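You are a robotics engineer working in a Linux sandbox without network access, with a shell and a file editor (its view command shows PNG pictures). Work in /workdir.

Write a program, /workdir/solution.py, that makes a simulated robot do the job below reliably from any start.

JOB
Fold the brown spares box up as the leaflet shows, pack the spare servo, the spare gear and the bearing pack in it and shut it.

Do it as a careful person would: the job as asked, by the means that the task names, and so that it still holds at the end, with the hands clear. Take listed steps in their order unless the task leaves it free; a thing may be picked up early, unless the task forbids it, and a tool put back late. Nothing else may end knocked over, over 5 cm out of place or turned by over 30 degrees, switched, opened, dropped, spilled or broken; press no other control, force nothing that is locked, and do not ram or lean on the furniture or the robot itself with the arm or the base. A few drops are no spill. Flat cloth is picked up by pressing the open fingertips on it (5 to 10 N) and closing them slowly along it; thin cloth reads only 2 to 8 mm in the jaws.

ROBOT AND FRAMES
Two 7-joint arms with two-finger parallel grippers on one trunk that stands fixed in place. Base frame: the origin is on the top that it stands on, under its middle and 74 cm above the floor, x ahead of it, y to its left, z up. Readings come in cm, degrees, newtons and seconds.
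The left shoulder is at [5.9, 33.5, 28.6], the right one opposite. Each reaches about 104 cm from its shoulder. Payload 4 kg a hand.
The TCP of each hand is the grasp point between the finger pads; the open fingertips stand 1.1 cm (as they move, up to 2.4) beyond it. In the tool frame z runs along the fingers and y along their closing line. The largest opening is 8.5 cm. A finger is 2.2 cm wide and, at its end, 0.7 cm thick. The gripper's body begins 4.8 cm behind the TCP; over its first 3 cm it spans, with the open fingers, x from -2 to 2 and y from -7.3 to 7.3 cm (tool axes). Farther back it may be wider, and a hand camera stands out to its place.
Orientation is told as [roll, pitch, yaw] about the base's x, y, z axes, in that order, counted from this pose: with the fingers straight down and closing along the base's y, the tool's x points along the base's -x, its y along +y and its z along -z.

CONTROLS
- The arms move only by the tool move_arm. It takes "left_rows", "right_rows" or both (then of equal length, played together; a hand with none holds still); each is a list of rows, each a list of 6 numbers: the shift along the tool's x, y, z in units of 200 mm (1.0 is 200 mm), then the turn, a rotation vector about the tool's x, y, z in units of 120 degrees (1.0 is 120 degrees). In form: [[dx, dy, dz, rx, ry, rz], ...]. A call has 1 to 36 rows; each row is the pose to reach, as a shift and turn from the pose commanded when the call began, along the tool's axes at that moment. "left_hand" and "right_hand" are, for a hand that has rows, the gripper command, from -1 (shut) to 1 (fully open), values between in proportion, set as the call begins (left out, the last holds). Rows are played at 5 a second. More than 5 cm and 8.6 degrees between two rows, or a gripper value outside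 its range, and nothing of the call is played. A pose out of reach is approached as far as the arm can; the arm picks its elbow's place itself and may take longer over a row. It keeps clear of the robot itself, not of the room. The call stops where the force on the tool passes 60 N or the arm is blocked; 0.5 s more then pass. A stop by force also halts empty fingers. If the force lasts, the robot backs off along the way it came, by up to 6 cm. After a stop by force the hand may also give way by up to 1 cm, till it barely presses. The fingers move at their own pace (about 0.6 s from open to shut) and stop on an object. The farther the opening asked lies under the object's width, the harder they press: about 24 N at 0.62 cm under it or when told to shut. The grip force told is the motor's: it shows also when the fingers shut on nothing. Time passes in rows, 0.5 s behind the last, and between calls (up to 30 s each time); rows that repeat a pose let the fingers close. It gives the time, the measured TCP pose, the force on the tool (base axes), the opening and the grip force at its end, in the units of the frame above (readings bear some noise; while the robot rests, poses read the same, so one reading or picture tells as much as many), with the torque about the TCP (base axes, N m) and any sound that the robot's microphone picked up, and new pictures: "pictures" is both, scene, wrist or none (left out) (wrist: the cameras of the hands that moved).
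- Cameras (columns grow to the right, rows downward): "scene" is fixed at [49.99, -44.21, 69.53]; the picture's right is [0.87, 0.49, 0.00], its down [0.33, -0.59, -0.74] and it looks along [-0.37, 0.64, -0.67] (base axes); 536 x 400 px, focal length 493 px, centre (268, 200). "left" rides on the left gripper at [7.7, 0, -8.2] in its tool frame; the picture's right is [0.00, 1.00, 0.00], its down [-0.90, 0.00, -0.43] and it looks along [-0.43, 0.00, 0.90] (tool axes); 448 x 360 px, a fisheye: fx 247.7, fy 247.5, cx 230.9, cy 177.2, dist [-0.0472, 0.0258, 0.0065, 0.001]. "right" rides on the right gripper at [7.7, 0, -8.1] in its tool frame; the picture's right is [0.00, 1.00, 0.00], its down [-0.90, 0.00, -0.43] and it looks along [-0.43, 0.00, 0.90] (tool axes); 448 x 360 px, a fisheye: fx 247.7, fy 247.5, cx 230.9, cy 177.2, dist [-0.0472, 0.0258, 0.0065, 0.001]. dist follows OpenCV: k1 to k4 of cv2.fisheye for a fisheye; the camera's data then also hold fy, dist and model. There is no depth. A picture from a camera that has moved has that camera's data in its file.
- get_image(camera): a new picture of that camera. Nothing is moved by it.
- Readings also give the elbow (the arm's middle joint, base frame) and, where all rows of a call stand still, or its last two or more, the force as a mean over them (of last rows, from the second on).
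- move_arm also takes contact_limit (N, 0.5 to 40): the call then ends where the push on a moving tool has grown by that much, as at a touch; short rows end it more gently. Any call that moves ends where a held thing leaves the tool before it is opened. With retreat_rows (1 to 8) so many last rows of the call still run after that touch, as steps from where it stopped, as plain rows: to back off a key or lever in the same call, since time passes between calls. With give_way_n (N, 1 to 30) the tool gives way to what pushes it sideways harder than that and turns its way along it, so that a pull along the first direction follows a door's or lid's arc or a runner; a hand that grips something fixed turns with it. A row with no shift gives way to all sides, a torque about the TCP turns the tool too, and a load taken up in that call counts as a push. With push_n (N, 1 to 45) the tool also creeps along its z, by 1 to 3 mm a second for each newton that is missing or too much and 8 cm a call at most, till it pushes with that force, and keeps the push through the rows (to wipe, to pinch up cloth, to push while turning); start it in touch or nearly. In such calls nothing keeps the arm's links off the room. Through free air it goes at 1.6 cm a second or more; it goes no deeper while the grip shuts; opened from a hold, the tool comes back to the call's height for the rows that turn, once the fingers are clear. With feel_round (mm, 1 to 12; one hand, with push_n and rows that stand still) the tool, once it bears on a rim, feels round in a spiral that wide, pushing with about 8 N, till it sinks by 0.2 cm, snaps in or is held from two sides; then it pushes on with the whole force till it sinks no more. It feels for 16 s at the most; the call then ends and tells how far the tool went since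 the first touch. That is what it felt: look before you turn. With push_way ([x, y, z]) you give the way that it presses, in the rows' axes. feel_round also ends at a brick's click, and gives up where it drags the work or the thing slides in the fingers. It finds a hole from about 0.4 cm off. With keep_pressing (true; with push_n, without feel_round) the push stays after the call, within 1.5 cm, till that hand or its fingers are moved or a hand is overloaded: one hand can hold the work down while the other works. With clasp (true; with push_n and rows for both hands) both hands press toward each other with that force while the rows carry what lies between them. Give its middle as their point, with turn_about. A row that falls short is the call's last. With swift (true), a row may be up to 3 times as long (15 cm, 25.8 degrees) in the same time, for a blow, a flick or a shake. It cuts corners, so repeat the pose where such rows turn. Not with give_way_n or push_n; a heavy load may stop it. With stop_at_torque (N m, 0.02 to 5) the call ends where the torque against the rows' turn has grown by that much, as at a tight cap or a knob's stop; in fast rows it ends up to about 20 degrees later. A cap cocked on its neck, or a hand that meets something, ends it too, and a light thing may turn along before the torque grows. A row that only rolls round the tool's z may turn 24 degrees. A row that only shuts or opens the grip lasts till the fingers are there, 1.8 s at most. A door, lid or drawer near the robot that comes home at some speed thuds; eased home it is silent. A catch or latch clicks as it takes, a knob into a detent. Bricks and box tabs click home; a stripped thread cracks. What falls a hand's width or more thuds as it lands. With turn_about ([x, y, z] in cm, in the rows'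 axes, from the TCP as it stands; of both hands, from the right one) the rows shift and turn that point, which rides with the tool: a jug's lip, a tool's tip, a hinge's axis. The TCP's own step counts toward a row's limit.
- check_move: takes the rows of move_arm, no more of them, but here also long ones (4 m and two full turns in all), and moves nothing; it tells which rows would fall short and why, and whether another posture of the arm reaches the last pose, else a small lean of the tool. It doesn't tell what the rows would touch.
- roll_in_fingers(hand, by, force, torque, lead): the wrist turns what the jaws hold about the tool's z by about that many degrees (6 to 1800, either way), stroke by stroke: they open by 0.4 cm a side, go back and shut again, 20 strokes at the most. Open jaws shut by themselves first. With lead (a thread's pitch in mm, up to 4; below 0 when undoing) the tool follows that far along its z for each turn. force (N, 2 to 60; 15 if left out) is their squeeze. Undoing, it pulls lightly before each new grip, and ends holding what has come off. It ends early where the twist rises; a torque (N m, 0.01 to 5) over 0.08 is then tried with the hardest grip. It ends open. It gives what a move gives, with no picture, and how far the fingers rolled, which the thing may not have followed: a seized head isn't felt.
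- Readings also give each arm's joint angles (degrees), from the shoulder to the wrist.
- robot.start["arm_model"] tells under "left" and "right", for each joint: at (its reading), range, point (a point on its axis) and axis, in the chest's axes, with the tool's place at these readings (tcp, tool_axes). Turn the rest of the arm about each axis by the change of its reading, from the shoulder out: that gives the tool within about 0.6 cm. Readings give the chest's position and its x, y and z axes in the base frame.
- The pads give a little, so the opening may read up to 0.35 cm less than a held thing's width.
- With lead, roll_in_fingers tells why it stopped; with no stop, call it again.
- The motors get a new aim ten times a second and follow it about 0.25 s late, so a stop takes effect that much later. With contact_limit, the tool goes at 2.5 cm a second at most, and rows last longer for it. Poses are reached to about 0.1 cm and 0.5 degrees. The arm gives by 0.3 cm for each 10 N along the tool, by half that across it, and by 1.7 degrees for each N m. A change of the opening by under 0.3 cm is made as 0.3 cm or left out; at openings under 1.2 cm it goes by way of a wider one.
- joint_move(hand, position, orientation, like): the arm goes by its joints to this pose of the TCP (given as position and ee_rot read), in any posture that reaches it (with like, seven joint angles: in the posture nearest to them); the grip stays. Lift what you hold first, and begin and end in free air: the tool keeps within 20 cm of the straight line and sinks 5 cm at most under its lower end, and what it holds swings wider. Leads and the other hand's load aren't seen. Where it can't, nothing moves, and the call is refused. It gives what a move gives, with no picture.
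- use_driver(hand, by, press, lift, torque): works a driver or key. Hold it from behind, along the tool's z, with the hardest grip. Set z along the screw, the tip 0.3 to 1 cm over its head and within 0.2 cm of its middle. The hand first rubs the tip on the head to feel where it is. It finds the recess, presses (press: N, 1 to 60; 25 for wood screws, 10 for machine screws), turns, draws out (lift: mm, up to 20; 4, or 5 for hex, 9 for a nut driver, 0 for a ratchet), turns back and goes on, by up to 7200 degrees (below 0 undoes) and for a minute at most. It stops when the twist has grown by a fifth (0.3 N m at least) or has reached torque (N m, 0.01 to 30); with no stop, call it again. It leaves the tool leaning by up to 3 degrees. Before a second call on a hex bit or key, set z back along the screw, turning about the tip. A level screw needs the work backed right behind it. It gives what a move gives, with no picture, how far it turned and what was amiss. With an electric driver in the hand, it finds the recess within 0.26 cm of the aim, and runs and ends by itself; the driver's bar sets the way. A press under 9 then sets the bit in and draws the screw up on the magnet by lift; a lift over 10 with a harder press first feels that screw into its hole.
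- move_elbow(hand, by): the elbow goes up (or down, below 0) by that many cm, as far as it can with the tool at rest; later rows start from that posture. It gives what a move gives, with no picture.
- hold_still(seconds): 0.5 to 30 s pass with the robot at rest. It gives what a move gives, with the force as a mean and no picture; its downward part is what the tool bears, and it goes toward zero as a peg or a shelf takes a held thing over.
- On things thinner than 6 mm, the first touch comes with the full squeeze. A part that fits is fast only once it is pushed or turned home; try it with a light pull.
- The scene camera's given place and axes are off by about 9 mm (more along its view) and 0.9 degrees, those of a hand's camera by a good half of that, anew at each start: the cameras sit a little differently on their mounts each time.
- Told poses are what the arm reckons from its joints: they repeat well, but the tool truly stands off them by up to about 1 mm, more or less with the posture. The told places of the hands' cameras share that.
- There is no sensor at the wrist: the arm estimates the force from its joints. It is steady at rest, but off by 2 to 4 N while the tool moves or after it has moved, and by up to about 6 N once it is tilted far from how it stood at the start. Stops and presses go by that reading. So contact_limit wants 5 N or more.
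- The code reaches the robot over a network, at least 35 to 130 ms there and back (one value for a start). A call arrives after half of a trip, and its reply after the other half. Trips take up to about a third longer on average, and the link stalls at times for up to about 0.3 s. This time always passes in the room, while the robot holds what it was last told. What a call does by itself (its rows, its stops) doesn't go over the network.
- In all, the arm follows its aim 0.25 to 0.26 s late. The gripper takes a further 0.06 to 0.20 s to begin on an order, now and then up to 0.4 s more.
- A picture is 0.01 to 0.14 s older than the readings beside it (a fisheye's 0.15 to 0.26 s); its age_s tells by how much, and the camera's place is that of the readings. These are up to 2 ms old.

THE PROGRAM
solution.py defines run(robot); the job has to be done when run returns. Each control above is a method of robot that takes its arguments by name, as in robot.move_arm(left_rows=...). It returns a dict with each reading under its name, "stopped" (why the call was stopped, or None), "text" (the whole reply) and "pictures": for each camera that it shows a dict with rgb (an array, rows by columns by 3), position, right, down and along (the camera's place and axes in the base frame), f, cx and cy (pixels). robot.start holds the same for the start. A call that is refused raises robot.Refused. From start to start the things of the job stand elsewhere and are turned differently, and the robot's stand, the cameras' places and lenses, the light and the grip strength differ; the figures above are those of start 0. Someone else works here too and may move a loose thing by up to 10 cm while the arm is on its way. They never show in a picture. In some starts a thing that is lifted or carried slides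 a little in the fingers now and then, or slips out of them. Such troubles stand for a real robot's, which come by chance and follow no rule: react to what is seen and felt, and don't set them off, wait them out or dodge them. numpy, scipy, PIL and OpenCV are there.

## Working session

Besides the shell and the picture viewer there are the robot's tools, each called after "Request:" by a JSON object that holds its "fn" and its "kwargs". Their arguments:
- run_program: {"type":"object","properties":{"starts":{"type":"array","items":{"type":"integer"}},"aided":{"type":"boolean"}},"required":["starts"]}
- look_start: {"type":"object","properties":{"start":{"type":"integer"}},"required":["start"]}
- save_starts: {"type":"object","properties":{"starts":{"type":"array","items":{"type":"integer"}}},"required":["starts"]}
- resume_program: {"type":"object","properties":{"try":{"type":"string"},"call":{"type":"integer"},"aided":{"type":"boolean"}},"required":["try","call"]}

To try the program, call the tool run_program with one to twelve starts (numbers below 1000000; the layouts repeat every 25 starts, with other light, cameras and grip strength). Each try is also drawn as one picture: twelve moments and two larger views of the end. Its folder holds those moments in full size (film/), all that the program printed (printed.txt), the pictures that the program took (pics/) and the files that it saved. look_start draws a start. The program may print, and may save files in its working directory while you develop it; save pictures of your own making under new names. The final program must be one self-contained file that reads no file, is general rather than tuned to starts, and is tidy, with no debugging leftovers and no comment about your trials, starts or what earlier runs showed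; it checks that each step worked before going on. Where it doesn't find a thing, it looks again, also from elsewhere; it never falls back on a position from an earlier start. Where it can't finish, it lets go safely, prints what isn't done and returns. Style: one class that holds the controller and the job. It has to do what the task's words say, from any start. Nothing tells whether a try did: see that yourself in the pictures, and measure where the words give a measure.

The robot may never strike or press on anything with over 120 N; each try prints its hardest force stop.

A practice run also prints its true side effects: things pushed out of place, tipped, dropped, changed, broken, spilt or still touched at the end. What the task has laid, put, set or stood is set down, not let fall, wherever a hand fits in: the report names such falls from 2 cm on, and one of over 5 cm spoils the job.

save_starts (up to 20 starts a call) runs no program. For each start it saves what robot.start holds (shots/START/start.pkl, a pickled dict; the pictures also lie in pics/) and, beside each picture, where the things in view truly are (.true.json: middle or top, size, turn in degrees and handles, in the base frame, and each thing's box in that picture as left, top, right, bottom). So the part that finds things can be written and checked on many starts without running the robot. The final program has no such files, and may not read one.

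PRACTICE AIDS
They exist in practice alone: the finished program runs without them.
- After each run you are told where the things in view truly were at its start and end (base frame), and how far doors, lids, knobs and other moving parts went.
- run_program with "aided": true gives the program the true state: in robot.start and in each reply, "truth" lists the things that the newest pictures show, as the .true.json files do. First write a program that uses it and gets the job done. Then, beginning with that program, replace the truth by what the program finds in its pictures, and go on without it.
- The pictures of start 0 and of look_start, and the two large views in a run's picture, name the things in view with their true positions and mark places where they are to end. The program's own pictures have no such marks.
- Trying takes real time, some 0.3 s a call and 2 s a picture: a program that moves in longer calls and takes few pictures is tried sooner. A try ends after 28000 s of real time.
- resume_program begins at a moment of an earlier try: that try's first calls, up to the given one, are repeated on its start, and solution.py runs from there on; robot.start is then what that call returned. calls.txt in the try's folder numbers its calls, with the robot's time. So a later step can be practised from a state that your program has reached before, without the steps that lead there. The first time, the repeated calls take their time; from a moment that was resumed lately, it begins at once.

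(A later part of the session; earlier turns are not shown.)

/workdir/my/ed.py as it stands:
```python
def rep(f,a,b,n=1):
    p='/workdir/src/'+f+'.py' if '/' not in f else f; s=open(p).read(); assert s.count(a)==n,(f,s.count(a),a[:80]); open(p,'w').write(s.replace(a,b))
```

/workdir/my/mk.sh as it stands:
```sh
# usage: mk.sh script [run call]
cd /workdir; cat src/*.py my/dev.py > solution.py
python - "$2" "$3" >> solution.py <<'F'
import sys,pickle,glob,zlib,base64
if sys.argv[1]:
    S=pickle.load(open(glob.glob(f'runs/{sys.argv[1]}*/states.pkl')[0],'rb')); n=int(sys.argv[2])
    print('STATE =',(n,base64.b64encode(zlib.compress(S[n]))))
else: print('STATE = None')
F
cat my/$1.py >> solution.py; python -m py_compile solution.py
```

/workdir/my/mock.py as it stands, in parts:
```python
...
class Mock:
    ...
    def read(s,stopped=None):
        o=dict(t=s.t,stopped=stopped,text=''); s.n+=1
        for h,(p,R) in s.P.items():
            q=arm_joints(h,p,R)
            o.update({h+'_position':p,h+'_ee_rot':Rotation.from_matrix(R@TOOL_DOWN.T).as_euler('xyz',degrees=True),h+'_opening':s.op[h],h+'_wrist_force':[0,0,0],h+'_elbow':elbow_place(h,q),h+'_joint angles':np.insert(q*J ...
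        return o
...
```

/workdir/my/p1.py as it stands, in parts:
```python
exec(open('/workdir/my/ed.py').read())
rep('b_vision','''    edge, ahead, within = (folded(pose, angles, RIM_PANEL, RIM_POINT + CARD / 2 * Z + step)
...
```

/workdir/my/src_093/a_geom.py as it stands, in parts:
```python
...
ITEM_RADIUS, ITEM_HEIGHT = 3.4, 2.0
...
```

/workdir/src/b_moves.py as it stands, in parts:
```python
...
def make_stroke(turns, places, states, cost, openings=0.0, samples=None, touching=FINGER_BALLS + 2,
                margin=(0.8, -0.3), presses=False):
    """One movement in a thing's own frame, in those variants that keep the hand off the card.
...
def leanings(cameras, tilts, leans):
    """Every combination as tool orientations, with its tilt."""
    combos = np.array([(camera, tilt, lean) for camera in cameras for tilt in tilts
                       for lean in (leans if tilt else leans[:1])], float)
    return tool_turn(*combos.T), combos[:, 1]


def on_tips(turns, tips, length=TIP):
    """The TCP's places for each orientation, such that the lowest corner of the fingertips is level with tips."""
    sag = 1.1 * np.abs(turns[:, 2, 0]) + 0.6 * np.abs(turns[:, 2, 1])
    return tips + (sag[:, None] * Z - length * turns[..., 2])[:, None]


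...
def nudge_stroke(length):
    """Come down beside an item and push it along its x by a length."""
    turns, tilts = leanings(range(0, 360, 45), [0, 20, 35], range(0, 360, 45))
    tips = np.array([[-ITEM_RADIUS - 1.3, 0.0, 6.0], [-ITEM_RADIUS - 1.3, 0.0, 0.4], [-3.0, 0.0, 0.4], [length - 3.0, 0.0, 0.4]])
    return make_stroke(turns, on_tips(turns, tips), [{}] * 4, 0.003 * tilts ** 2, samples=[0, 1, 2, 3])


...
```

```bash
cd /workdir && cat src/b_vision.py
```

```text
# --------------------------------------------------------------------------------------- vision
def chroma(rgb):
    """Brightness, and the shares of red over green and of green over blue."""
    light = rgb.sum(-1) + 20.0
    return light, (rgb[..., 0] - rgb[..., 1]) / light, (rgb[..., 1] - rgb[..., 2]) / light


def colour_gains(pictures):
    """The gains that take a camera's colour cast out, judged by the teal table top."""
    rgb = np.concatenate([picture["rgb"].reshape(-1, 3) for picture in pictures]).astype(float)
    light, warm, yellow = chroma(rgb)
    teal = (warm < -0.07) & (yellow > -0.03) & (yellow < 0.08) & (light > 120)
    if teal.sum() < 2000:
        return np.ones(3)
    gains = TABLE_COLOUR / np.median(rgb[teal], 0)
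    return (gains / gains[1]) ** [0.5, 1.0, 1.0]


def make_view(camera, picture, gains, mount, robot_balls):
    """A picture with its camera's data and its pixels sorted by colour, without the robot's own parts."""
    rgb = cv2.GaussianBlur((picture["rgb"] * gains).astype(np.float32), (0, 0), 0.7)
    view = SimpleNamespace(
        camera=camera, mount=mount, redness=rgb[..., 0] - rgb[..., 1], size=np.array(rgb.shape[1::-1]),
        position=np.array(picture["position"], float), axes=np.array([picture[k] for k in ("right", "down", "along")]),
        focal=np.array([picture["f"], picture.get("fy", picture["f"])]), centre=np.array([picture["cx"], picture["cy"]]),
        dist=np.array(picture["dist"]) if picture.get("model") == "fisheye" else None)
    hidden = np.zeros(rgb.shape[:2], np.uint8)
    for centre, radius in zip(*robot_balls):
        sight = centre - view.position
        if sight @ view.axes[2] > 0.3 * np.linalg.norm(sight) and np.linalg.norm(sight) > 1.5 * radius:
            across = unit(np.cross(sight, view.axes[0]))
            rim = centre + 1.1 * radius * spin(unit(sight), np.arange(0.0, 360.0, 30.0)) @ across
            cv2.fillConvexPoly(hidden, np.clip(project(view, rim), -2e3, 2e3).astype(np.int32), 1)
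    view.hidden = hidden > 0
    light, warm, yellow = chroma(rgb)
    colours = {"card": (warm > 0.03) & (warm < 0.17) & (yellow > 0.06) & (yellow < 0.19) & (light > 90),
               "paper": (warm > -0.02) & (warm < 0.12) & (yellow > 0.0) & (yellow < 0.18) & (light > 200)}
    view.colours = {name: mask & ~view.hidden for name, mask in colours.items()}
    view.colours.update({"table": (warm < -0.04) & (yellow > -0.01) & (yellow < 0.07) & (light > 70),
                         "spare servo": (yellow < -0.03) & (warm < 0.01) & (light > 130),
                         "spare gear": (warm > 0.2) & (yellow < 0.12) & (light > 70),
                         "bearing pack": (yellow > 0.21) & (warm > 0.02) & (warm < 0.25) & (light > 110),
                         "grey": (warm < 0.08) & ((warm > -0.025) & (yellow < 0.055) | (light < 125)) & ~view.hidden})
    # Card and robot in deep shade take on the items' hues, but not as vividly.
    view.vivid = {"spare servo": (light > 185) & (warm < -0.012), "spare gear": warm > 0.25, "bearing pack": yellow > 0.245}
    view.shade = np.log(light)
    return view


def camera_frame(view):
    """The camera's place and axes, with the error of its mount taken out."""
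    return view.position + view.mount[:3] @ view.axes, Rotation.from_rotvec(view.mount[3:], degrees=True).as_matrix() @ view.axes


def lens_stretch(dist, angle):
    return 1.0 + angle ** 2 * np.polyval(dist[::-1], angle ** 2)


def project(view, points):
    position, axes = camera_frame(view)
    local = (points - position) @ axes.T
    if view.dist is None:
        scale = 1.0 / np.maximum(local[..., 2], 1e-3)
    else:
        radius = np.maximum(np.hypot(local[..., 0], local[..., 1]), 1e-9)
        angle = np.minimum(np.arctan2(radius, local[..., 2]), 1.4)
        scale = angle * lens_stretch(view.dist, angle) / radius
    return view.centre + view.focal * local[..., :2] * scale[..., None]


def unproject(view, pixels, height):
    """Where the rays of pixels meet a level plane; far away if they do not."""
    position, axes = camera_frame(view)
    flat = (pixels - view.centre) / view.focal
    depth = np.ones(flat.shape[:-1])
    if view.dist is not None:
        angle = radius = np.maximum(np.linalg.norm(flat, axis=-1), 1e-9)
        for _ in range(5):
            angle = radius / lens_stretch(view.dist, angle)
        depth = radius / np.tan(angle)
    rays = np.concatenate([flat, depth[..., None]], -1) @ axes
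    return position + rays * ((height - position[2]) / np.minimum(rays[..., 2], -1e-3))[..., None]


def sample(image, pixels):
    """An image's values at pixels; zero outside it."""
    pixels = np.clip(pixels, -9.0, 9e3)
    return map_coordinates(image.astype(np.float32), [pixels[..., 1], pixels[..., 0]], order=1)


def inside(polygon, points):
    """How far points lie inside a convex, anticlockwise polygon."""
    along = unit(np.roll(polygon, -1, 0) - polygon)
    offset = points[..., None, :2] - polygon
    return (along[:, 0] * offset[..., 1] - along[:, 1] * offset[..., 0]).min(-1)


def find_table(views):
    """The corners of the table top, anticlockwise."""
    bare = np.zeros(GROUND.shape[:2], np.uint8)
    for view in views:
        seen = cv2.erode(view.colours["table"].astype(np.uint8), np.ones((3, 3), np.uint8))
        near = np.linalg.norm(GROUND - view.position, axis=-1) < 2.5 * view.position[2]
        bare |= (sample(seen, project(view, GROUND)) > 0.9) & near
    count, labels, stats, _ = cv2.connectedComponentsWithStats(cv2.morphologyEx(bare, cv2.MORPH_OPEN, np.ones((5, 5), np.uint8)))
    large = [n for n in range(1, count) if stats[n, cv2.CC_STAT_AREA] > 200]
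    if not large:
        return None
    corners = cv2.boxPoints(cv2.minAreaRect(GROUND[np.isin(labels, large)][:, :2].astype(np.float32))).astype(float)
    return corners if inside(corners, corners.mean(0)) > 0 else corners[::-1]


def over_table(view, table):
    """The pixels that would show the table if nothing stood on it."""
    return inside(table, unproject(view, np.stack(np.meshgrid(*map(np.arange, view.size)), -1), 0.0)) > 1.0


def search(views, evidence, points, weights, allowed, yaws):
    """Slide a set of weighted points over the table.  Returns poses that the evidence favours, best first."""
    rows, columns = np.nonzero(allowed)
    low, high = np.array([rows.min(), columns.min()]), np.array([rows.max(), columns.max()]) + 1
    reach = int(np.linalg.norm(points[:, :2], axis=1).max()) + 2
    ground = GROUND[0, 0] + np.stack(np.meshgrid(*[np.arange(a - reach, b + reach) for a, b in zip(low, high)], [0.0],
                                                 indexing="ij"), -1)[:, :, 0]
    levels = np.round(points[:, 2])
    maps = {}
    for z in np.unique(levels):
        votes = np.array([sample(image, project(view, ground + z * Z)) for view, image in zip(views, evidence)])
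        maps[z] = votes.sum(0) / ((np.abs(votes) > 0.2).sum(0, dtype=np.float32) + 0.5)
    barred = np.where(allowed[low[0]:high[0], low[1]:high[1]], 0.0, -np.inf).astype(np.float32)
    peaks = []
    for yaw in yaws:
        score = barred.copy()
        for (i, j), z, weight in zip(np.round(points @ spin(Z, yaw).T)[:, :2].astype(int) + reach, levels, weights):
            score += np.float32(weight) * maps[z][i:i + score.shape[0], j:j + score.shape[1]]
        cell = np.unravel_index(np.argmax(score), score.shape)
        peaks.append((score[cell], np.array([*GROUND[tuple(low + cell)][:2], yaw])))
    poses = []
    for _, pose in sorted(peaks, key=lambda peak: -peak[0]):
        if all(abs(wrap(pose[2] - other[2])) > 20 for other in poses):
            poses.append(pose)
    return poses


def find_walls(views, table):
    """The table's sides that run along a white wall: a point and the inward normal of each."""
    walls = []
    for a, b in zip(table, np.roll(table, -1, 0)):
        inward = np.cross(Z, unit(np.append(b - a, 0.0)))
        points = np.linspace([*a, 0.0], [*b, 0.0], 30) - 4.0 * inward + np.array([1.0, 4.0, 7.0])[:, None, None] * Z
        white, seen = 0.0, 1.0
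        for view in (view for view in views if view.camera in HANDS):
            pixels = project(view, points)
            white += sample(view.colours["paper"] & ~view.colours["card"], pixels).sum()
            seen += sample(~view.hidden, pixels).sum()
        if white > 0.45 * seen:
            walls.append((np.append(a, 0.0), inward))
    return walls


def find_leaflet(views, table, walls):
    """The easel's pose, with its back to a wall: its face must show paper, and the table must show round it."""
    face = [(x, EASEL_SLOPE * z - 9.65, z) for x in np.linspace(-20, 20, 9) for z in (1, 4, 10, 18, 25)]
    beside = [(x, EASEL_SLOPE * z - 9.65, z) for x in (-22.5, 22.5) for z in (1, 4, 10, 18)]
    before = [(x, -11.0, 0) for x in np.linspace(-20, 20, 9)]
    evidence = []
    for view in views:
        white = (view.colours["paper"] & ~view.colours["card"]).astype(np.uint8)
        printed = cv2.morphologyEx(white, cv2.MORPH_CLOSE, np.ones((25, 25), np.uint8)) & view.colours["card"]
        evidence.append((white | printed) * (0.5 + 0.5 * over_table(view, table)) - view.colours["table"] * 4.0)
    weights = [1.0] * len(face) + [-0.25] * len(beside + before)
    yaws = [yaw for yaw in range(-180, 180, 2) if not walls or any(heading(yaw - 90.0) @ inward > 0.75 for _, inward in walls)]
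    return search(views, evidence, np.array(face + beside + before), weights, inside(table, GROUND) > 8, yaws)[0]


def outline_points(spacing):
    """Points round every panel of the flat blank: name -> (points, outward directions)."""
    found = {}
    for name, (_, _, _, outline) in PANELS.items():
        corners = np.array([[x, y, 0.0] for x, y in outline])
        sense = np.sign(cv2.contourArea(corners[:, :2].astype(np.float32), oriented=True))
        points, outward = [], []
        for a, b in zip(corners, np.roll(corners, -1, 0)):
            length = np.linalg.norm(b - a)
            for t in np.linspace(0.5, length - 0.5, int(length / spacing) + 1) / length if length > 1.5 else ():
                points.append(a + t * (b - a)), outward.append(sense * np.cross(unit(b - a), Z))
        found[name] = (np.array(points), np.array(outward))
    return found


RIM = outline_points(0.8)
RIM_PANEL = np.concatenate([[n] * len(points) for n, (points, _) in enumerate(RIM.values())])
RIM_POINT, RIM_OUTWARD = (np.concatenate(part) for part in zip(*RIM.values()))


def rim_creases():
    """For each point of the rim, the number of the panel whose crease it lies on, or -1 on a cut edge."""
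    found = np.full(len(RIM_POINT), -1)
    for n, (_, crease, outward, outline) in list(enumerate(PANELS.values()))[1:]:
        along = (RIM_POINT[:, :2] > np.min(outline, 0) - 0.1) & (RIM_POINT[:, :2] < np.max(outline, 0) + 0.1)
        found[along.all(1) & (np.abs((RIM_POINT - [*crease, 0.0]) @ outward) < 0.2)] = n
    return found


RIM_CREASE = rim_creases()


def folded(pose, angles, panels, points):
    """Points of the flat blank, each on the panel of that number, in the base frame."""
    rotations, shifts = (np.array(part) for part in zip(*fold(angles).values()))
    return to_world(pose, np.einsum("nij,...nj->...ni", rotations[panels], points) + shifts[panels])


def box_rim(angles):
    """Points round all the panels, in the box frame."""
    return folded((0, 0, 0), angles, RIM_PANEL[::3], RIM_POINT[::3])


def search_box(views, table, angles, near=None):
    """The box's likeliest poses, anywhere on the table or within some way of a pose."""
    within, beyond = (folded((0, 0, 0), angles, RIM_PANEL, RIM_POINT + step * RIM_OUTWARD)[::2] for step in (-0.7, 1.5))
    beyond = beyond[(beyond[:, 2] < 1.0) & (cdist(beyond[:, :2], within[:, :2]).min(1) > 2.0)]
    beyond = beyond[(np.abs(beyond[:, 0]) > 10.0) | (np.abs(beyond[:, 1]) > 8.0)]
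    evidence = [(view.colours["card"] & over_table(view, table)) - 1.5 * view.colours["table"] for view in views]
    allowed, yaws = inside(table, GROUND) > 2, np.arange(-180.0, 180.0, 4.0)
    if near is not None:
        allowed &= np.linalg.norm(GROUND[..., :2] - near[:2], axis=-1) < 16
        yaws = near[2] + np.arange(-45.0, 46.0, 3.0)
    return search(views, evidence, np.concatenate([within, beyond]), [1.0] * len(within) + [-1.0] * len(beyond), allowed, yaws)


def silhouette(view, pose, angles):
    """The box's edges that this view shows against the background: panels, flat points, pixels, normals."""
    faces = np.array([0.0, CARD])[:, None, None] * Z
    edge, within, ahead = (project(view, folded(pose, angles, RIM_PANEL, RIM_POINT + step + faces))
                           for step in (0.0, -0.3 * RIM_OUTWARD, 0.1 * np.cross(Z, RIM_OUTWARD)))
    normals = unit((ahead - edge)[0, :, ::-1] * [1, -1])
    normals *= np.sign(((edge - within)[0] * normals).sum(-1))[:, None]
    upper = ((edge[1] - edge[0]) * normals).sum(-1) > 0
    pixels = np.where(upper[:, None], edge[1], edge[0])
    mask = np.zeros(view.size[::-1], np.uint8)
    for n, (_, _, _, outline) in enumerate(PANELS.values()):
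        corners = np.array([[x, y, CARD / 2] for x, y in outline])
        loop = np.linspace(corners, np.roll(corners, -1, 0), 6, axis=1).reshape(-1, 3)
        loop = project(view, folded(pose, angles, np.full(len(loop), n), loop))
        cv2.fillPoly(mask, [np.round(np.clip(loop, -2e3, 2e3) * 8).astype(np.int32)], 1, shift=3)
    covered = sample(mask, pixels + np.array([2.0, 3.5, 5.0])[:, None, None] * normals).max(0) > 0.5
    keep = ~covered & (pixels > 4).all(-1) & (pixels < view.size - 5).all(-1)
    return RIM_PANEL[keep], (RIM_POINT + upper[:, None] * CARD * Z)[keep], pixels[keep], normals[keep]


def match_edges(view, pose, angles, reach):
    """Look along each silhouette normal, within reach cm, for the step from card to table.

    Returns the edges for which one was found, with the pixels found, and how many edges are
    at odds with the picture: they have the table on both sides or nowhere near.
    """
    panels, points, pixels, normals = silhouette(view, pose, angles)
    scale = view.focal[0] / np.linalg.norm(folded(pose, angles, panels, points) - view.position, axis=-1)
    span = np.maximum(reach * scale, 2.0)
    steps = np.arange(-np.ceil(span.max(initial=2.0)) - 4, np.ceil(span.max(initial=2.0)) + 4.1, 0.5)
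    line = pixels[:, None] + steps[:, None] * normals[:, None]
    redness, card, table = (sample(image, line) for image in (view.redness, view.colours["card"], view.colours["table"]))
    slope = np.roll(redness, 2, 1) - np.roll(redness, -2, 1)
    valid = (np.roll(card, 6, 1) > 0.5) & (np.roll(table, -6, 1) > 0.5) & (np.abs(steps) <= span[:, None])
    valid &= (slope >= np.roll(slope, 1, 1)) & (slope >= np.roll(slope, -1, 1)) & (slope > 6)
    at = np.argmin(np.where(valid, np.abs(steps), 1e3), axis=1)
    found, rows = valid.any(1), np.arange(len(at))
    before, peak, after = (slope[rows, (at + k) % len(steps)] for k in (-1, 0, 1))
    offset = steps[at] + 0.25 * (before - after) / np.minimum(before - 2 * peak + after, -1e-6)
    middle = len(steps) // 2
    missing = ~found & (table[:, middle - 8:middle - 3].min(1) > 0.5)
    return (panels[found], points[found], (pixels + offset[:, None] * normals)[found], normals[found]), panels[missing]


def fit_box(views, pose, angles, free, reaches=(1.5, 0.8, 0.4, 0.3), tune=False):
    """Fit the box's pose and its free creases (name -> how far each may be off) to the views' edges.

    With tune, the errors of the cameras' mounts are fitted too, and left in the views.
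    """
    cameras = sorted({view.camera for view in views}) if tune else []
    start = np.concatenate([pose, [angles.get(name, 0.0) for name in free], np.zeros(6 * len(cameras))])
    leeway = np.concatenate([[5.0, 5.0, 15.0], list(free.values()), *(MOUNT_ERROR[camera] for camera in cameras)])

    def unpack(values):
        for view in views if tune else ():
            view.mount = values[3 + len(free):].reshape(-1, 6)[cameras.index(view.camera)]
        return values[:3], {**angles, **dict(zip(free, values[3:]))}

    def errors(values):
        state = unpack(values)
        edges = [((project(view, folded(*state, panels, points)) - pixels) * normals).sum(-1)
                 for view, ((panels, points, pixels, normals), _) in zip(views, matches)]
        return np.concatenate([*edges, 2.0 * (values - start) / leeway])

    values = start
    for reach in reaches:
        matches = [match_edges(view, *unpack(values), reach) for view in views]
        result = least_squares(errors, values, loss="soft_l1", f_scale=max(0.7, 3.0 * reach), x_scale=leeway, max_nfev=8)
        values = result.x
    pose, angles = unpack(values)
    doubt = 2.0 * np.sqrt(np.diag(np.linalg.inv(result.jac.T @ result.jac)))
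    found = np.bincount(np.concatenate([edges[0] for edges, _ in matches]), minlength=len(PANELS))
    missing = np.bincount(np.concatenate([panels for _, panels in matches]), minlength=len(PANELS))
    return SimpleNamespace(pose=pose, angles=angles, found=dict(zip(PANELS, found)), missing=dict(zip(PANELS, missing)),
                           doubt=dict(zip(["x", "y", "yaw", *free], doubt)), error=np.median(np.abs(result.fun)))


def merit(fit):
    return sum(fit.found.values()) - 2 * sum(fit.missing.values())


def is_sound(fit):
    found, missing = sum(fit.found.values()), sum(fit.missing.values())
    return found > 60 and missing < 0.15 * found and max(fit.doubt["x"], fit.doubt["y"]) < 0.3


def locate_box(views, table, angles, near=None):
    """Search for the box, and fit the likeliest of its poses."""
    fits = (fit_box(views, pose, angles, {}, reaches=(1.5, 0.8)) for pose in search_box(views, table, angles, near)[:3])
    return fit_box(views, max(fits, key=merit).pose, angles, {})


def in_sight(view, pose, angles, points):
    """Whether no panel stands between the camera and each point."""
    eye, local = to_local(pose, view.position), to_local(pose, points)
    clear = np.ones(len(points), bool)
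    for name, (rot, shift) in fold(angles).items():
        a, b = ((place - shift) @ rot - CARD / 2 * Z for place in (local, eye))
        hit = (a + (b - a) * (a[:, 2] / (a[:, 2] - b[2]))[:, None])[:, :2]
        within = (hit > np.min(PANELS[name][3], 0)) & (hit < np.max(PANELS[name][3], 0))
        clear &= ~(within.all(1) & (a[:, 2] * np.sign(b[2]) < -0.1))
    return clear


def likeness(views, pose, angles):
    """How well a state of the box fits: its cut edges and folds show as lines, and its panels not as table."""
    marked = np.array([angles.get(name, 0.0) > 30 for name in PANELS] + [True])[RIM_CREASE]
    edge, ahead, within, above = (folded(pose, angles, RIM_PANEL, RIM_POINT + CARD / 2 * Z + step)
                                  for step in (0.0, 0.1 * np.cross(Z, RIM_OUTWARD), -0.6 * RIM_OUTWARD, Z))
    score = 0.0
    for view in views:
        pixels = project(view, edge)
        normals = unit((project(view, ahead) - pixels)[:, ::-1] * [1, -1])
        span = 0.5 + CARD * view.focal[0] / np.linalg.norm(edge - view.position, axis=-1)
        line = pixels + np.linspace(-1, 1, 9)[:, None, None] * span[:, None] * normals
        seen = marked & (sample(~view.hidden, line).min(0) > 0.9) & in_sight(view, pose, angles, edge)
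        contrast = np.minimum(np.ptp(sample(view.shade, line), axis=0) / 0.2, 1.0)
        # The edge of a panel that is seen edge-on shares its line with the crease.
        facing = np.where(RIM_CREASE < 0, np.abs(dot(above - edge, unit(edge - view.position))), 1.0)
        score += 2.0 * (seen * np.minimum(contrast - 0.6, 1.5 * facing) - sample(view.colours["table"], project(view, within))).sum()
    return score


def read_creases(views, pose, guess, names):
    """Turn the named creases one by one to where they fit best; unseen ones stay as guessed."""
    angles = dict(guess)
    for name in names + names[:-1]:
        trials = np.arange(-44.0 if "ear" in name else -6.0, 125.0, 2.0)
        scores = np.array([likeness(views, pose, {**angles, name: a}) for a in trials])
        scores -= 0.25 * np.minimum(np.abs(trials - guess.get(name, 0.0)), 30.0)
        angles[name] = float(trials[np.argmax(np.convolve(scores - scores.min(), [1, 2, 3, 2, 1], "same"))])
    return angles


def read_box(views, guesses, names, near, table=None):
    """The box's likeliest state, from guesses at its creases; with the table given, its pose is searched for."""
    fits = []
    for guess in guesses:
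        pose = near if table is None else locate_box(views, table, guess, near).pose
        for _ in range(4):
            fit = fit_box(views, pose, guess, {})
            if np.abs(fit.pose - pose) @ [1.0, 1.0, 0.2] < 0.6:
                break
            pose = fit.pose
        if names:
            fit = fit_box(views, fit.pose, read_creases(views, fit.pose, guess, names), dict.fromkeys(names, 3.0))
        fits.append(fit)
    return max(fits, key=lambda fit: likeness(views, fit.pose, fit.angles) + 8.0 * (fit is fits[0]))


def item_corners(name, tumbled):
    """The corners of the coloured part of an item, or of all of a servo that has tumbled."""
    length, width, heights = ITEMS[name].patch
    if name == "spare gear":
        ring = heading(np.arange(0.0, 360.0, 15.0))[:, :2] * length / 2
    elif name == "spare servo" and tumbled:
        ring, heights = _mirrored(SERVO_OUTLINE), [0.0, ITEM_HEIGHT]
    else:
        ring = _mirrored([(length / 2, -width / 2), (length / 2, width / 2)])
    return np.array([[x, y, z] for z in heights for x, y in ring])


def sightings(views, name, table, tumbled=False):
    """The poses in which the views show an item, each with how good it is in cm.

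    An item that has tumbled may lie any way up or partly under the robot, and the servo may show no label.
    """
    directions, corners = heading(np.arange(0.0, 360.0, 15.0))[:, :2], item_corners(name, tumbled)
    footprint, height = np.ptp(corners[:, :2], axis=0).prod(), corners[:, 2].max()
    plain = tumbled and name == "spare servo"
    for view in views:
        colour = view.colours[name] | (view.colours["grey"] & plain)
        mask = cv2.morphologyEx(colour.astype(np.uint8), cv2.MORPH_CLOSE, np.ones((3, 3), np.uint8))
        shrouded = cv2.dilate(view.hidden.astype(np.uint8), np.ones((5, 5), np.uint8))
        for contour in cv2.findContours(mask, cv2.RETR_EXTERNAL, cv2.CHAIN_APPROX_NONE)[0]:
            pixels = contour[:, 0].astype(float)
            top = unproject(view, pixels, height)
            distance = np.linalg.norm(top.mean(0) - view.position)
            area = cv2.contourArea(cv2.convexHull(top[:, :2].astype(np.float32))) / footprint
            cut = pixels.min() < 1 or (pixels > view.size - 2).any() or sample(shrouded, pixels).mean() > 0.2 + 0.25 * tumbled
            if cut or distance > 2.6 * (view.position[2] - 1.0) or not 0.4 < area < 3.0 or inside(table, top.mean(0)) < 0:
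                continue
            blob = cv2.drawContours(np.zeros_like(mask), [contour], 0, 1, -1)
            if plain:
                ring = (cv2.dilate(blob, np.ones((7, 7), np.uint8)) > blob) & ~view.hidden
                if (view.colours["table"] | view.colours["card"])[ring].mean() < 0.7 or colour[blob > 0].mean() < 0.7:
                    continue
            elif view.vivid[name][(blob > 0) & colour].mean() < 0.35:
                continue
            extent = (pixels @ directions.T).max(0)
            bounded = sample(shrouded, pixels[(pixels @ directions.T).argmax(0)]) < 0.5
            scale = view.focal[0] / distance

            def errors(values):
                beyond = (project(view, to_world(values[:3], corners)) @ directions.T).max(0) + values[3] - extent
                return np.append(np.where(bounded | (beyond < 0), 1.0, 0.1) * beyond, values[3])

            result = min((least_squares(errors, [*top.mean(0)[:2], yaw, 0.0], x_scale=[1, 1, 20, 1], max_nfev=15)
                          for yaw in range(0, 360 if plain else 180, 60)), key=lambda r: r.cost)
            misfit = np.sqrt(np.mean(result.fun ** 2))
            doubt = (misfit + (1.5 if view.camera == "scene" else 0.8)) / scale / max(bounded.mean(), 0.1)
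            if doubt < 0.8 if tumbled else misfit < 0.7 + 0.12 * scale:
                yield result.x[:3], doubt
```

```bash
cd /workdir && cat my/y3.py; cat my/jv.py; cat runs/096_start45/log.txt | cut -c1-200 | tail; cat my/lg.sh
```

```text
def body(s):
    s.survey(); print('items', s.items); s.make_plan()
    name = 'spare servo'
    for _ in range(4):
        spots = s.free_spots(name)
        if s.carry(name, spots, 0.1 * np.linalg.norm(spots[:, :2] - s.items[name][:2], axis=-1)):
            if np.linalg.norm(s.items[name][:2] - [7, 25]) > 14: break
        elif not s.nudge(name): break
def run(robot):
    dev_run(robot, body, STATE); _print(*[l[:220] for l in LOG], sep='\n')
def run(robot): dev_run(robot, BoxPacker.do_steps if STATE else BoxPacker.do_job, STATE)
  NOTE seek 11 spare servo
items {'spare servo': array([ 6.4, 27.1, 60. ]), 'spare gear': array([1.1, 9.2, 0. ]), 'bearing pack': array([ 16.7, -56.5,  -1.7])}
plan [ 13. -15. 177.] 15s  | [ 19.   9. 177.] ls:3 | [ 34.  24. 147.] rs:10 lfe:1 lbe:3 rbe:8 rfe:4 iw:3 fw:7 wt:7 rlw:3 lf:6 | [ 37.  24. 132.] llw:4 bw:3 lid:7
  carry 54 spare servo [ 6. 27. 60.] -> [ 6.4 27.1 60. ] False ([6.6, 26.8, 1.0], 180)
  NOTE nudge 54 spare servo [ 6. 27. 60.] -> [ 6.4 27.1 60. ] False ([6.6, 26.8, 1.0], 180)
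FINISHED
t=172 calls=54 real=51
# usage: lg.sh RUNPREFIX : only the unusual lines of each log
for d in /workdir/runs/$1*; do echo "#### $(basename $d)"; python - $d/log.txt <<'G'
import sys,re
head='';by=''
for l in open(sys.argv[1]):
    l=l.rstrip()
    if l.endswith('arm can: row 1'): continue
    if l.startswith('=='): head=l; by=''; continue
    if l.startswith('  by'): by=l; continue
    bad=any(k in l for k in ('STOP','SHORT','FAILED','FINISHED','calibrate','heard','t=','NOTE')) or l.startswith('plan')
    if l.startswith('  look'):
        m=re.search(r'err \[(.*?)\]',l)
        if m:
            e=[abs(float(x)) for x in m.group(1).split(',')]; bad=e[0]+e[1]>0.8 or e[2]>1.6 or any(abs(int(a)-int(b))>8 for a,b in re.findall(r'\((-?\d+), (-?\d+)\)',l)) or not l.rstrip().endswith('}')
    if bad:
        if head: print(head+by); head=''
        print(l[:230].replace('; the commanded pose is now the measured one','').replace('hand out of reach, approached as far as the arm can','').replace("'",''))
G
done
```

```bash
cd /workdir && python - <<'E'
exec(open('/workdir/my/ed.py').read())
rep('b_moves','''    """Come down beside an item and push it along its x by a length."""
    turns, tilts = leanings(range(0, 360, 45), [0, 20, 35], range(0, 360, 45))
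    tips = np.array([[-ITEM_RADIUS - 1.3, 0.0, 6.0], [-ITEM_RADIUS - 1.3, 0.0, 0.4], [-3.0, 0.0, 0.4], [length - 3.0, 0.0, 0.4]])
    return make_stroke(turns, on_tips(turns, tips), [{}] * 4, 0.003 * tilts ** 2, samples=[0, 1, 2, 3])
''','''    """Come down beside an item and push it along its x by a length, if need be off its middle."""
    turns, tilts = leanings(range(0, 360, 45), [0, 20, 35], range(0, 360, 45))
    tips = np.array([[-4.7, 0.0, 6.0], [-4.7, 0.0, 0.4], [-3.0, 0.0, 0.4], [length - 3.0, 0.0, 0.4]])
    offsets = (0.0, -1.5, 1.5)
    places = np.concatenate([on_tips(turns, tips + offset * Y) for offset in offsets])
    cost = np.concatenate([0.003 * tilts ** 2 + 3.0 * abs(offset) for offset in offsets])
    return make_stroke(np.tile(turns, (len(offsets), 1, 1)), places, [{}] * 4, cost, samples=[0, 1, 2, 3])
''')
E
sh my/mk.sh y3
```

```text
(no output)
```

Request:
{"fn": "resume_program", "kwargs": {"try": "089_start45", "call": 25, "aided": true}}

```text
start 45: the program ran to its end; ended at 231 s after 78 calls; force stops 0; side effects: none; picture: runs/097_start45/film.png
truly, at the start (base frame, cm): brown spares box middle [12.4, -14.9, 0.2], turned 177.0 degrees; spare servo middle [15.3, 21.7, 1.0], turned 127.0 degrees; brown spares box inside top [12.4, -15.1, 0.3], turned 177.0 degrees; spare gear middle [1.0, 9.4, 1.0], turned 35.0 degrees; bearing pack middle [16.9, -56.8, 1.1], turned 1.0 degrees; box leaflet middle [41.6, -22.0, 13.3], turned -103.0 degrees; brown spares box left front ear middle [25.1, -5.4, 0.2], turned to -0.0 degrees (shut 90.0, open 0.0); brown spares box left side middle [24.5, -15.6, 0.2], turned to 0.0 degrees (shut 90.0, open 0.0); brown spares box left back ear middle [23.9, -25.6, 0.2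], turned to 0.0 degrees (shut 90.0, open 0.0); brown spares box left lid wing middle [22.3, -35.5, 0.2], turned to 0.0 degrees (shut 90.0, open 0.0); brown spares box front wall middle [13.0, -4.9, 0.2], turned to -0.0 degrees (shut 90.0, open 0.0); brown spares box wall top middle [13.2, -2.2, 0.2], turned to -0.0 degrees (shut 90.0, open 0.0); brown spares box inner wall middle [13.3, 0.5, 0.2], turned to 0.0 degrees (shut 90.0, open 0.0); brown spares box back wall middle [11.9, -25.0, 0.2], turned to -0.0 degrees (shut 90.0, open 0.0); brown spares box lid flap middle [10.8, -43.6, 0.2], turned to 0.0 degrees (shut 90.0, open 0.0)
truly, at the end (base frame, cm): brown spares box middle [12.4, -14.9, 0.2], turned 177.0 degrees; spare servo middle [3.3, 27.8, 1.0], turned 34.0 degrees; brown spares box inside top [12.4, -15.1, 0.3], turned 177.0 degrees; spare gear middle [1.0, 9.4, 1.0], turned 35.0 degrees; bearing pack middle [16.9, -56.8, 1.1], turned 1.0 degrees; brown spares box inner wall middle [13.3, 0.5, 0.2], turned to 0.0 degrees (shut 90.0, open 0.0); brown spares box wall top middle [13.2, -2.2, 0.2], turned to -0.0 degrees (shut 90.0, open 0.0); brown spares box front wall middle [13.0, -4.9, 0.2], turned to -0.0 degrees (shut 90.0, open 0.0); brown spares box left front ear middle [25.1, -5.4, 0.2], turned to -0.0 degrees (shut 90.0, open 0.0); brown spares box right side middle [0.4, -14.3, 0.2], turned to 0.0 degrees (shut 90.0, open 0.0)
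truly, parts that move: brown spares box left front ear turns from 90 (shut) to 0 (open) degrees: -0 at the start, -0 to -0 on the way, -0 at the end; brown spares box left side turns from 90 (shut) to 0 (open) degrees: 0 at the start, 0 to 0 on the way, 0 at the end; brown spares box left back ear turns from 90 (shut) to 0 (open) degrees: 0 at the start, 0 to 0 on the way, 0 at the end; brown spares box left lid wing turns from 90 (shut) to 0 (open) degrees: 0 at the start, 0 to 0 on the way, 0 at the end; brown spares box front wall turns from 90 (shut) to 0 (open) degrees: -0 at the start, -0 to -0 on the way, -0 at the end; brown spares box wall top turns from 90 (shut) to 0 (open) degrees: -0 at the start, -0 to -0 on the way, -0 at the end; brown spares box inner wall turns from 90 (shut) to 0 (open) degrees: 0 at the start, 0 to 0 on the way, 0 at the end; brown spares box back wall turns from 90 (shut) to 0 (open) degrees: -0 at the start, -0 to -0 on the way, -0 at the end
FINISHED
  NOTE seek 11 spare servo
items {'spare servo': array([ 6.5, 27.2, 58.5]), 'spare gear': array([1.1, 9.2, 0. ]), 'bearing pack': array([ 16.6, -56.5,  -0.4])}
plan [ 13. -15. 177.] 24s  | [ 19.   9. 177.] ls:3 | [ 34.  24. 147.] rs:10 lfe:1 lbe:3 rbe:8 rfe:4 iw:3 fw:7 wt:7 rlw:3 lf:6 | [ 37.  33. 162.] llw:3 bw:3 | [ 37.  32. 177.] lid:5
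  carry 54 spare servo [ 7. 27. 59.] -> [ 6.5 27.2 58.5] False ([6.6, 26.8, 1.0], 180)
  NOTE seek 59 spare servo
  NOTE nudge 78 spare servo [ 7. 27. 59.] -> [  3.   28.2 125.6] True ([3.3, 27.8, 1.0], 180)
  carry 78 spare servo [  3.  28. 126.] -> [  3.   28.2 125.6] False ([3.3, 27.8, 1.0], 180)
  NOTE nudge 78 spare servo [  3.  28. 126.] -> [  3.   28.2 125.6] False ([3.3, 27.8, 1.0], 180)
FINISHED
t=231 calls=78 real=78
```

```bash
cd /workdir && sh my/mk.sh jv
```

```text
(no output)
```

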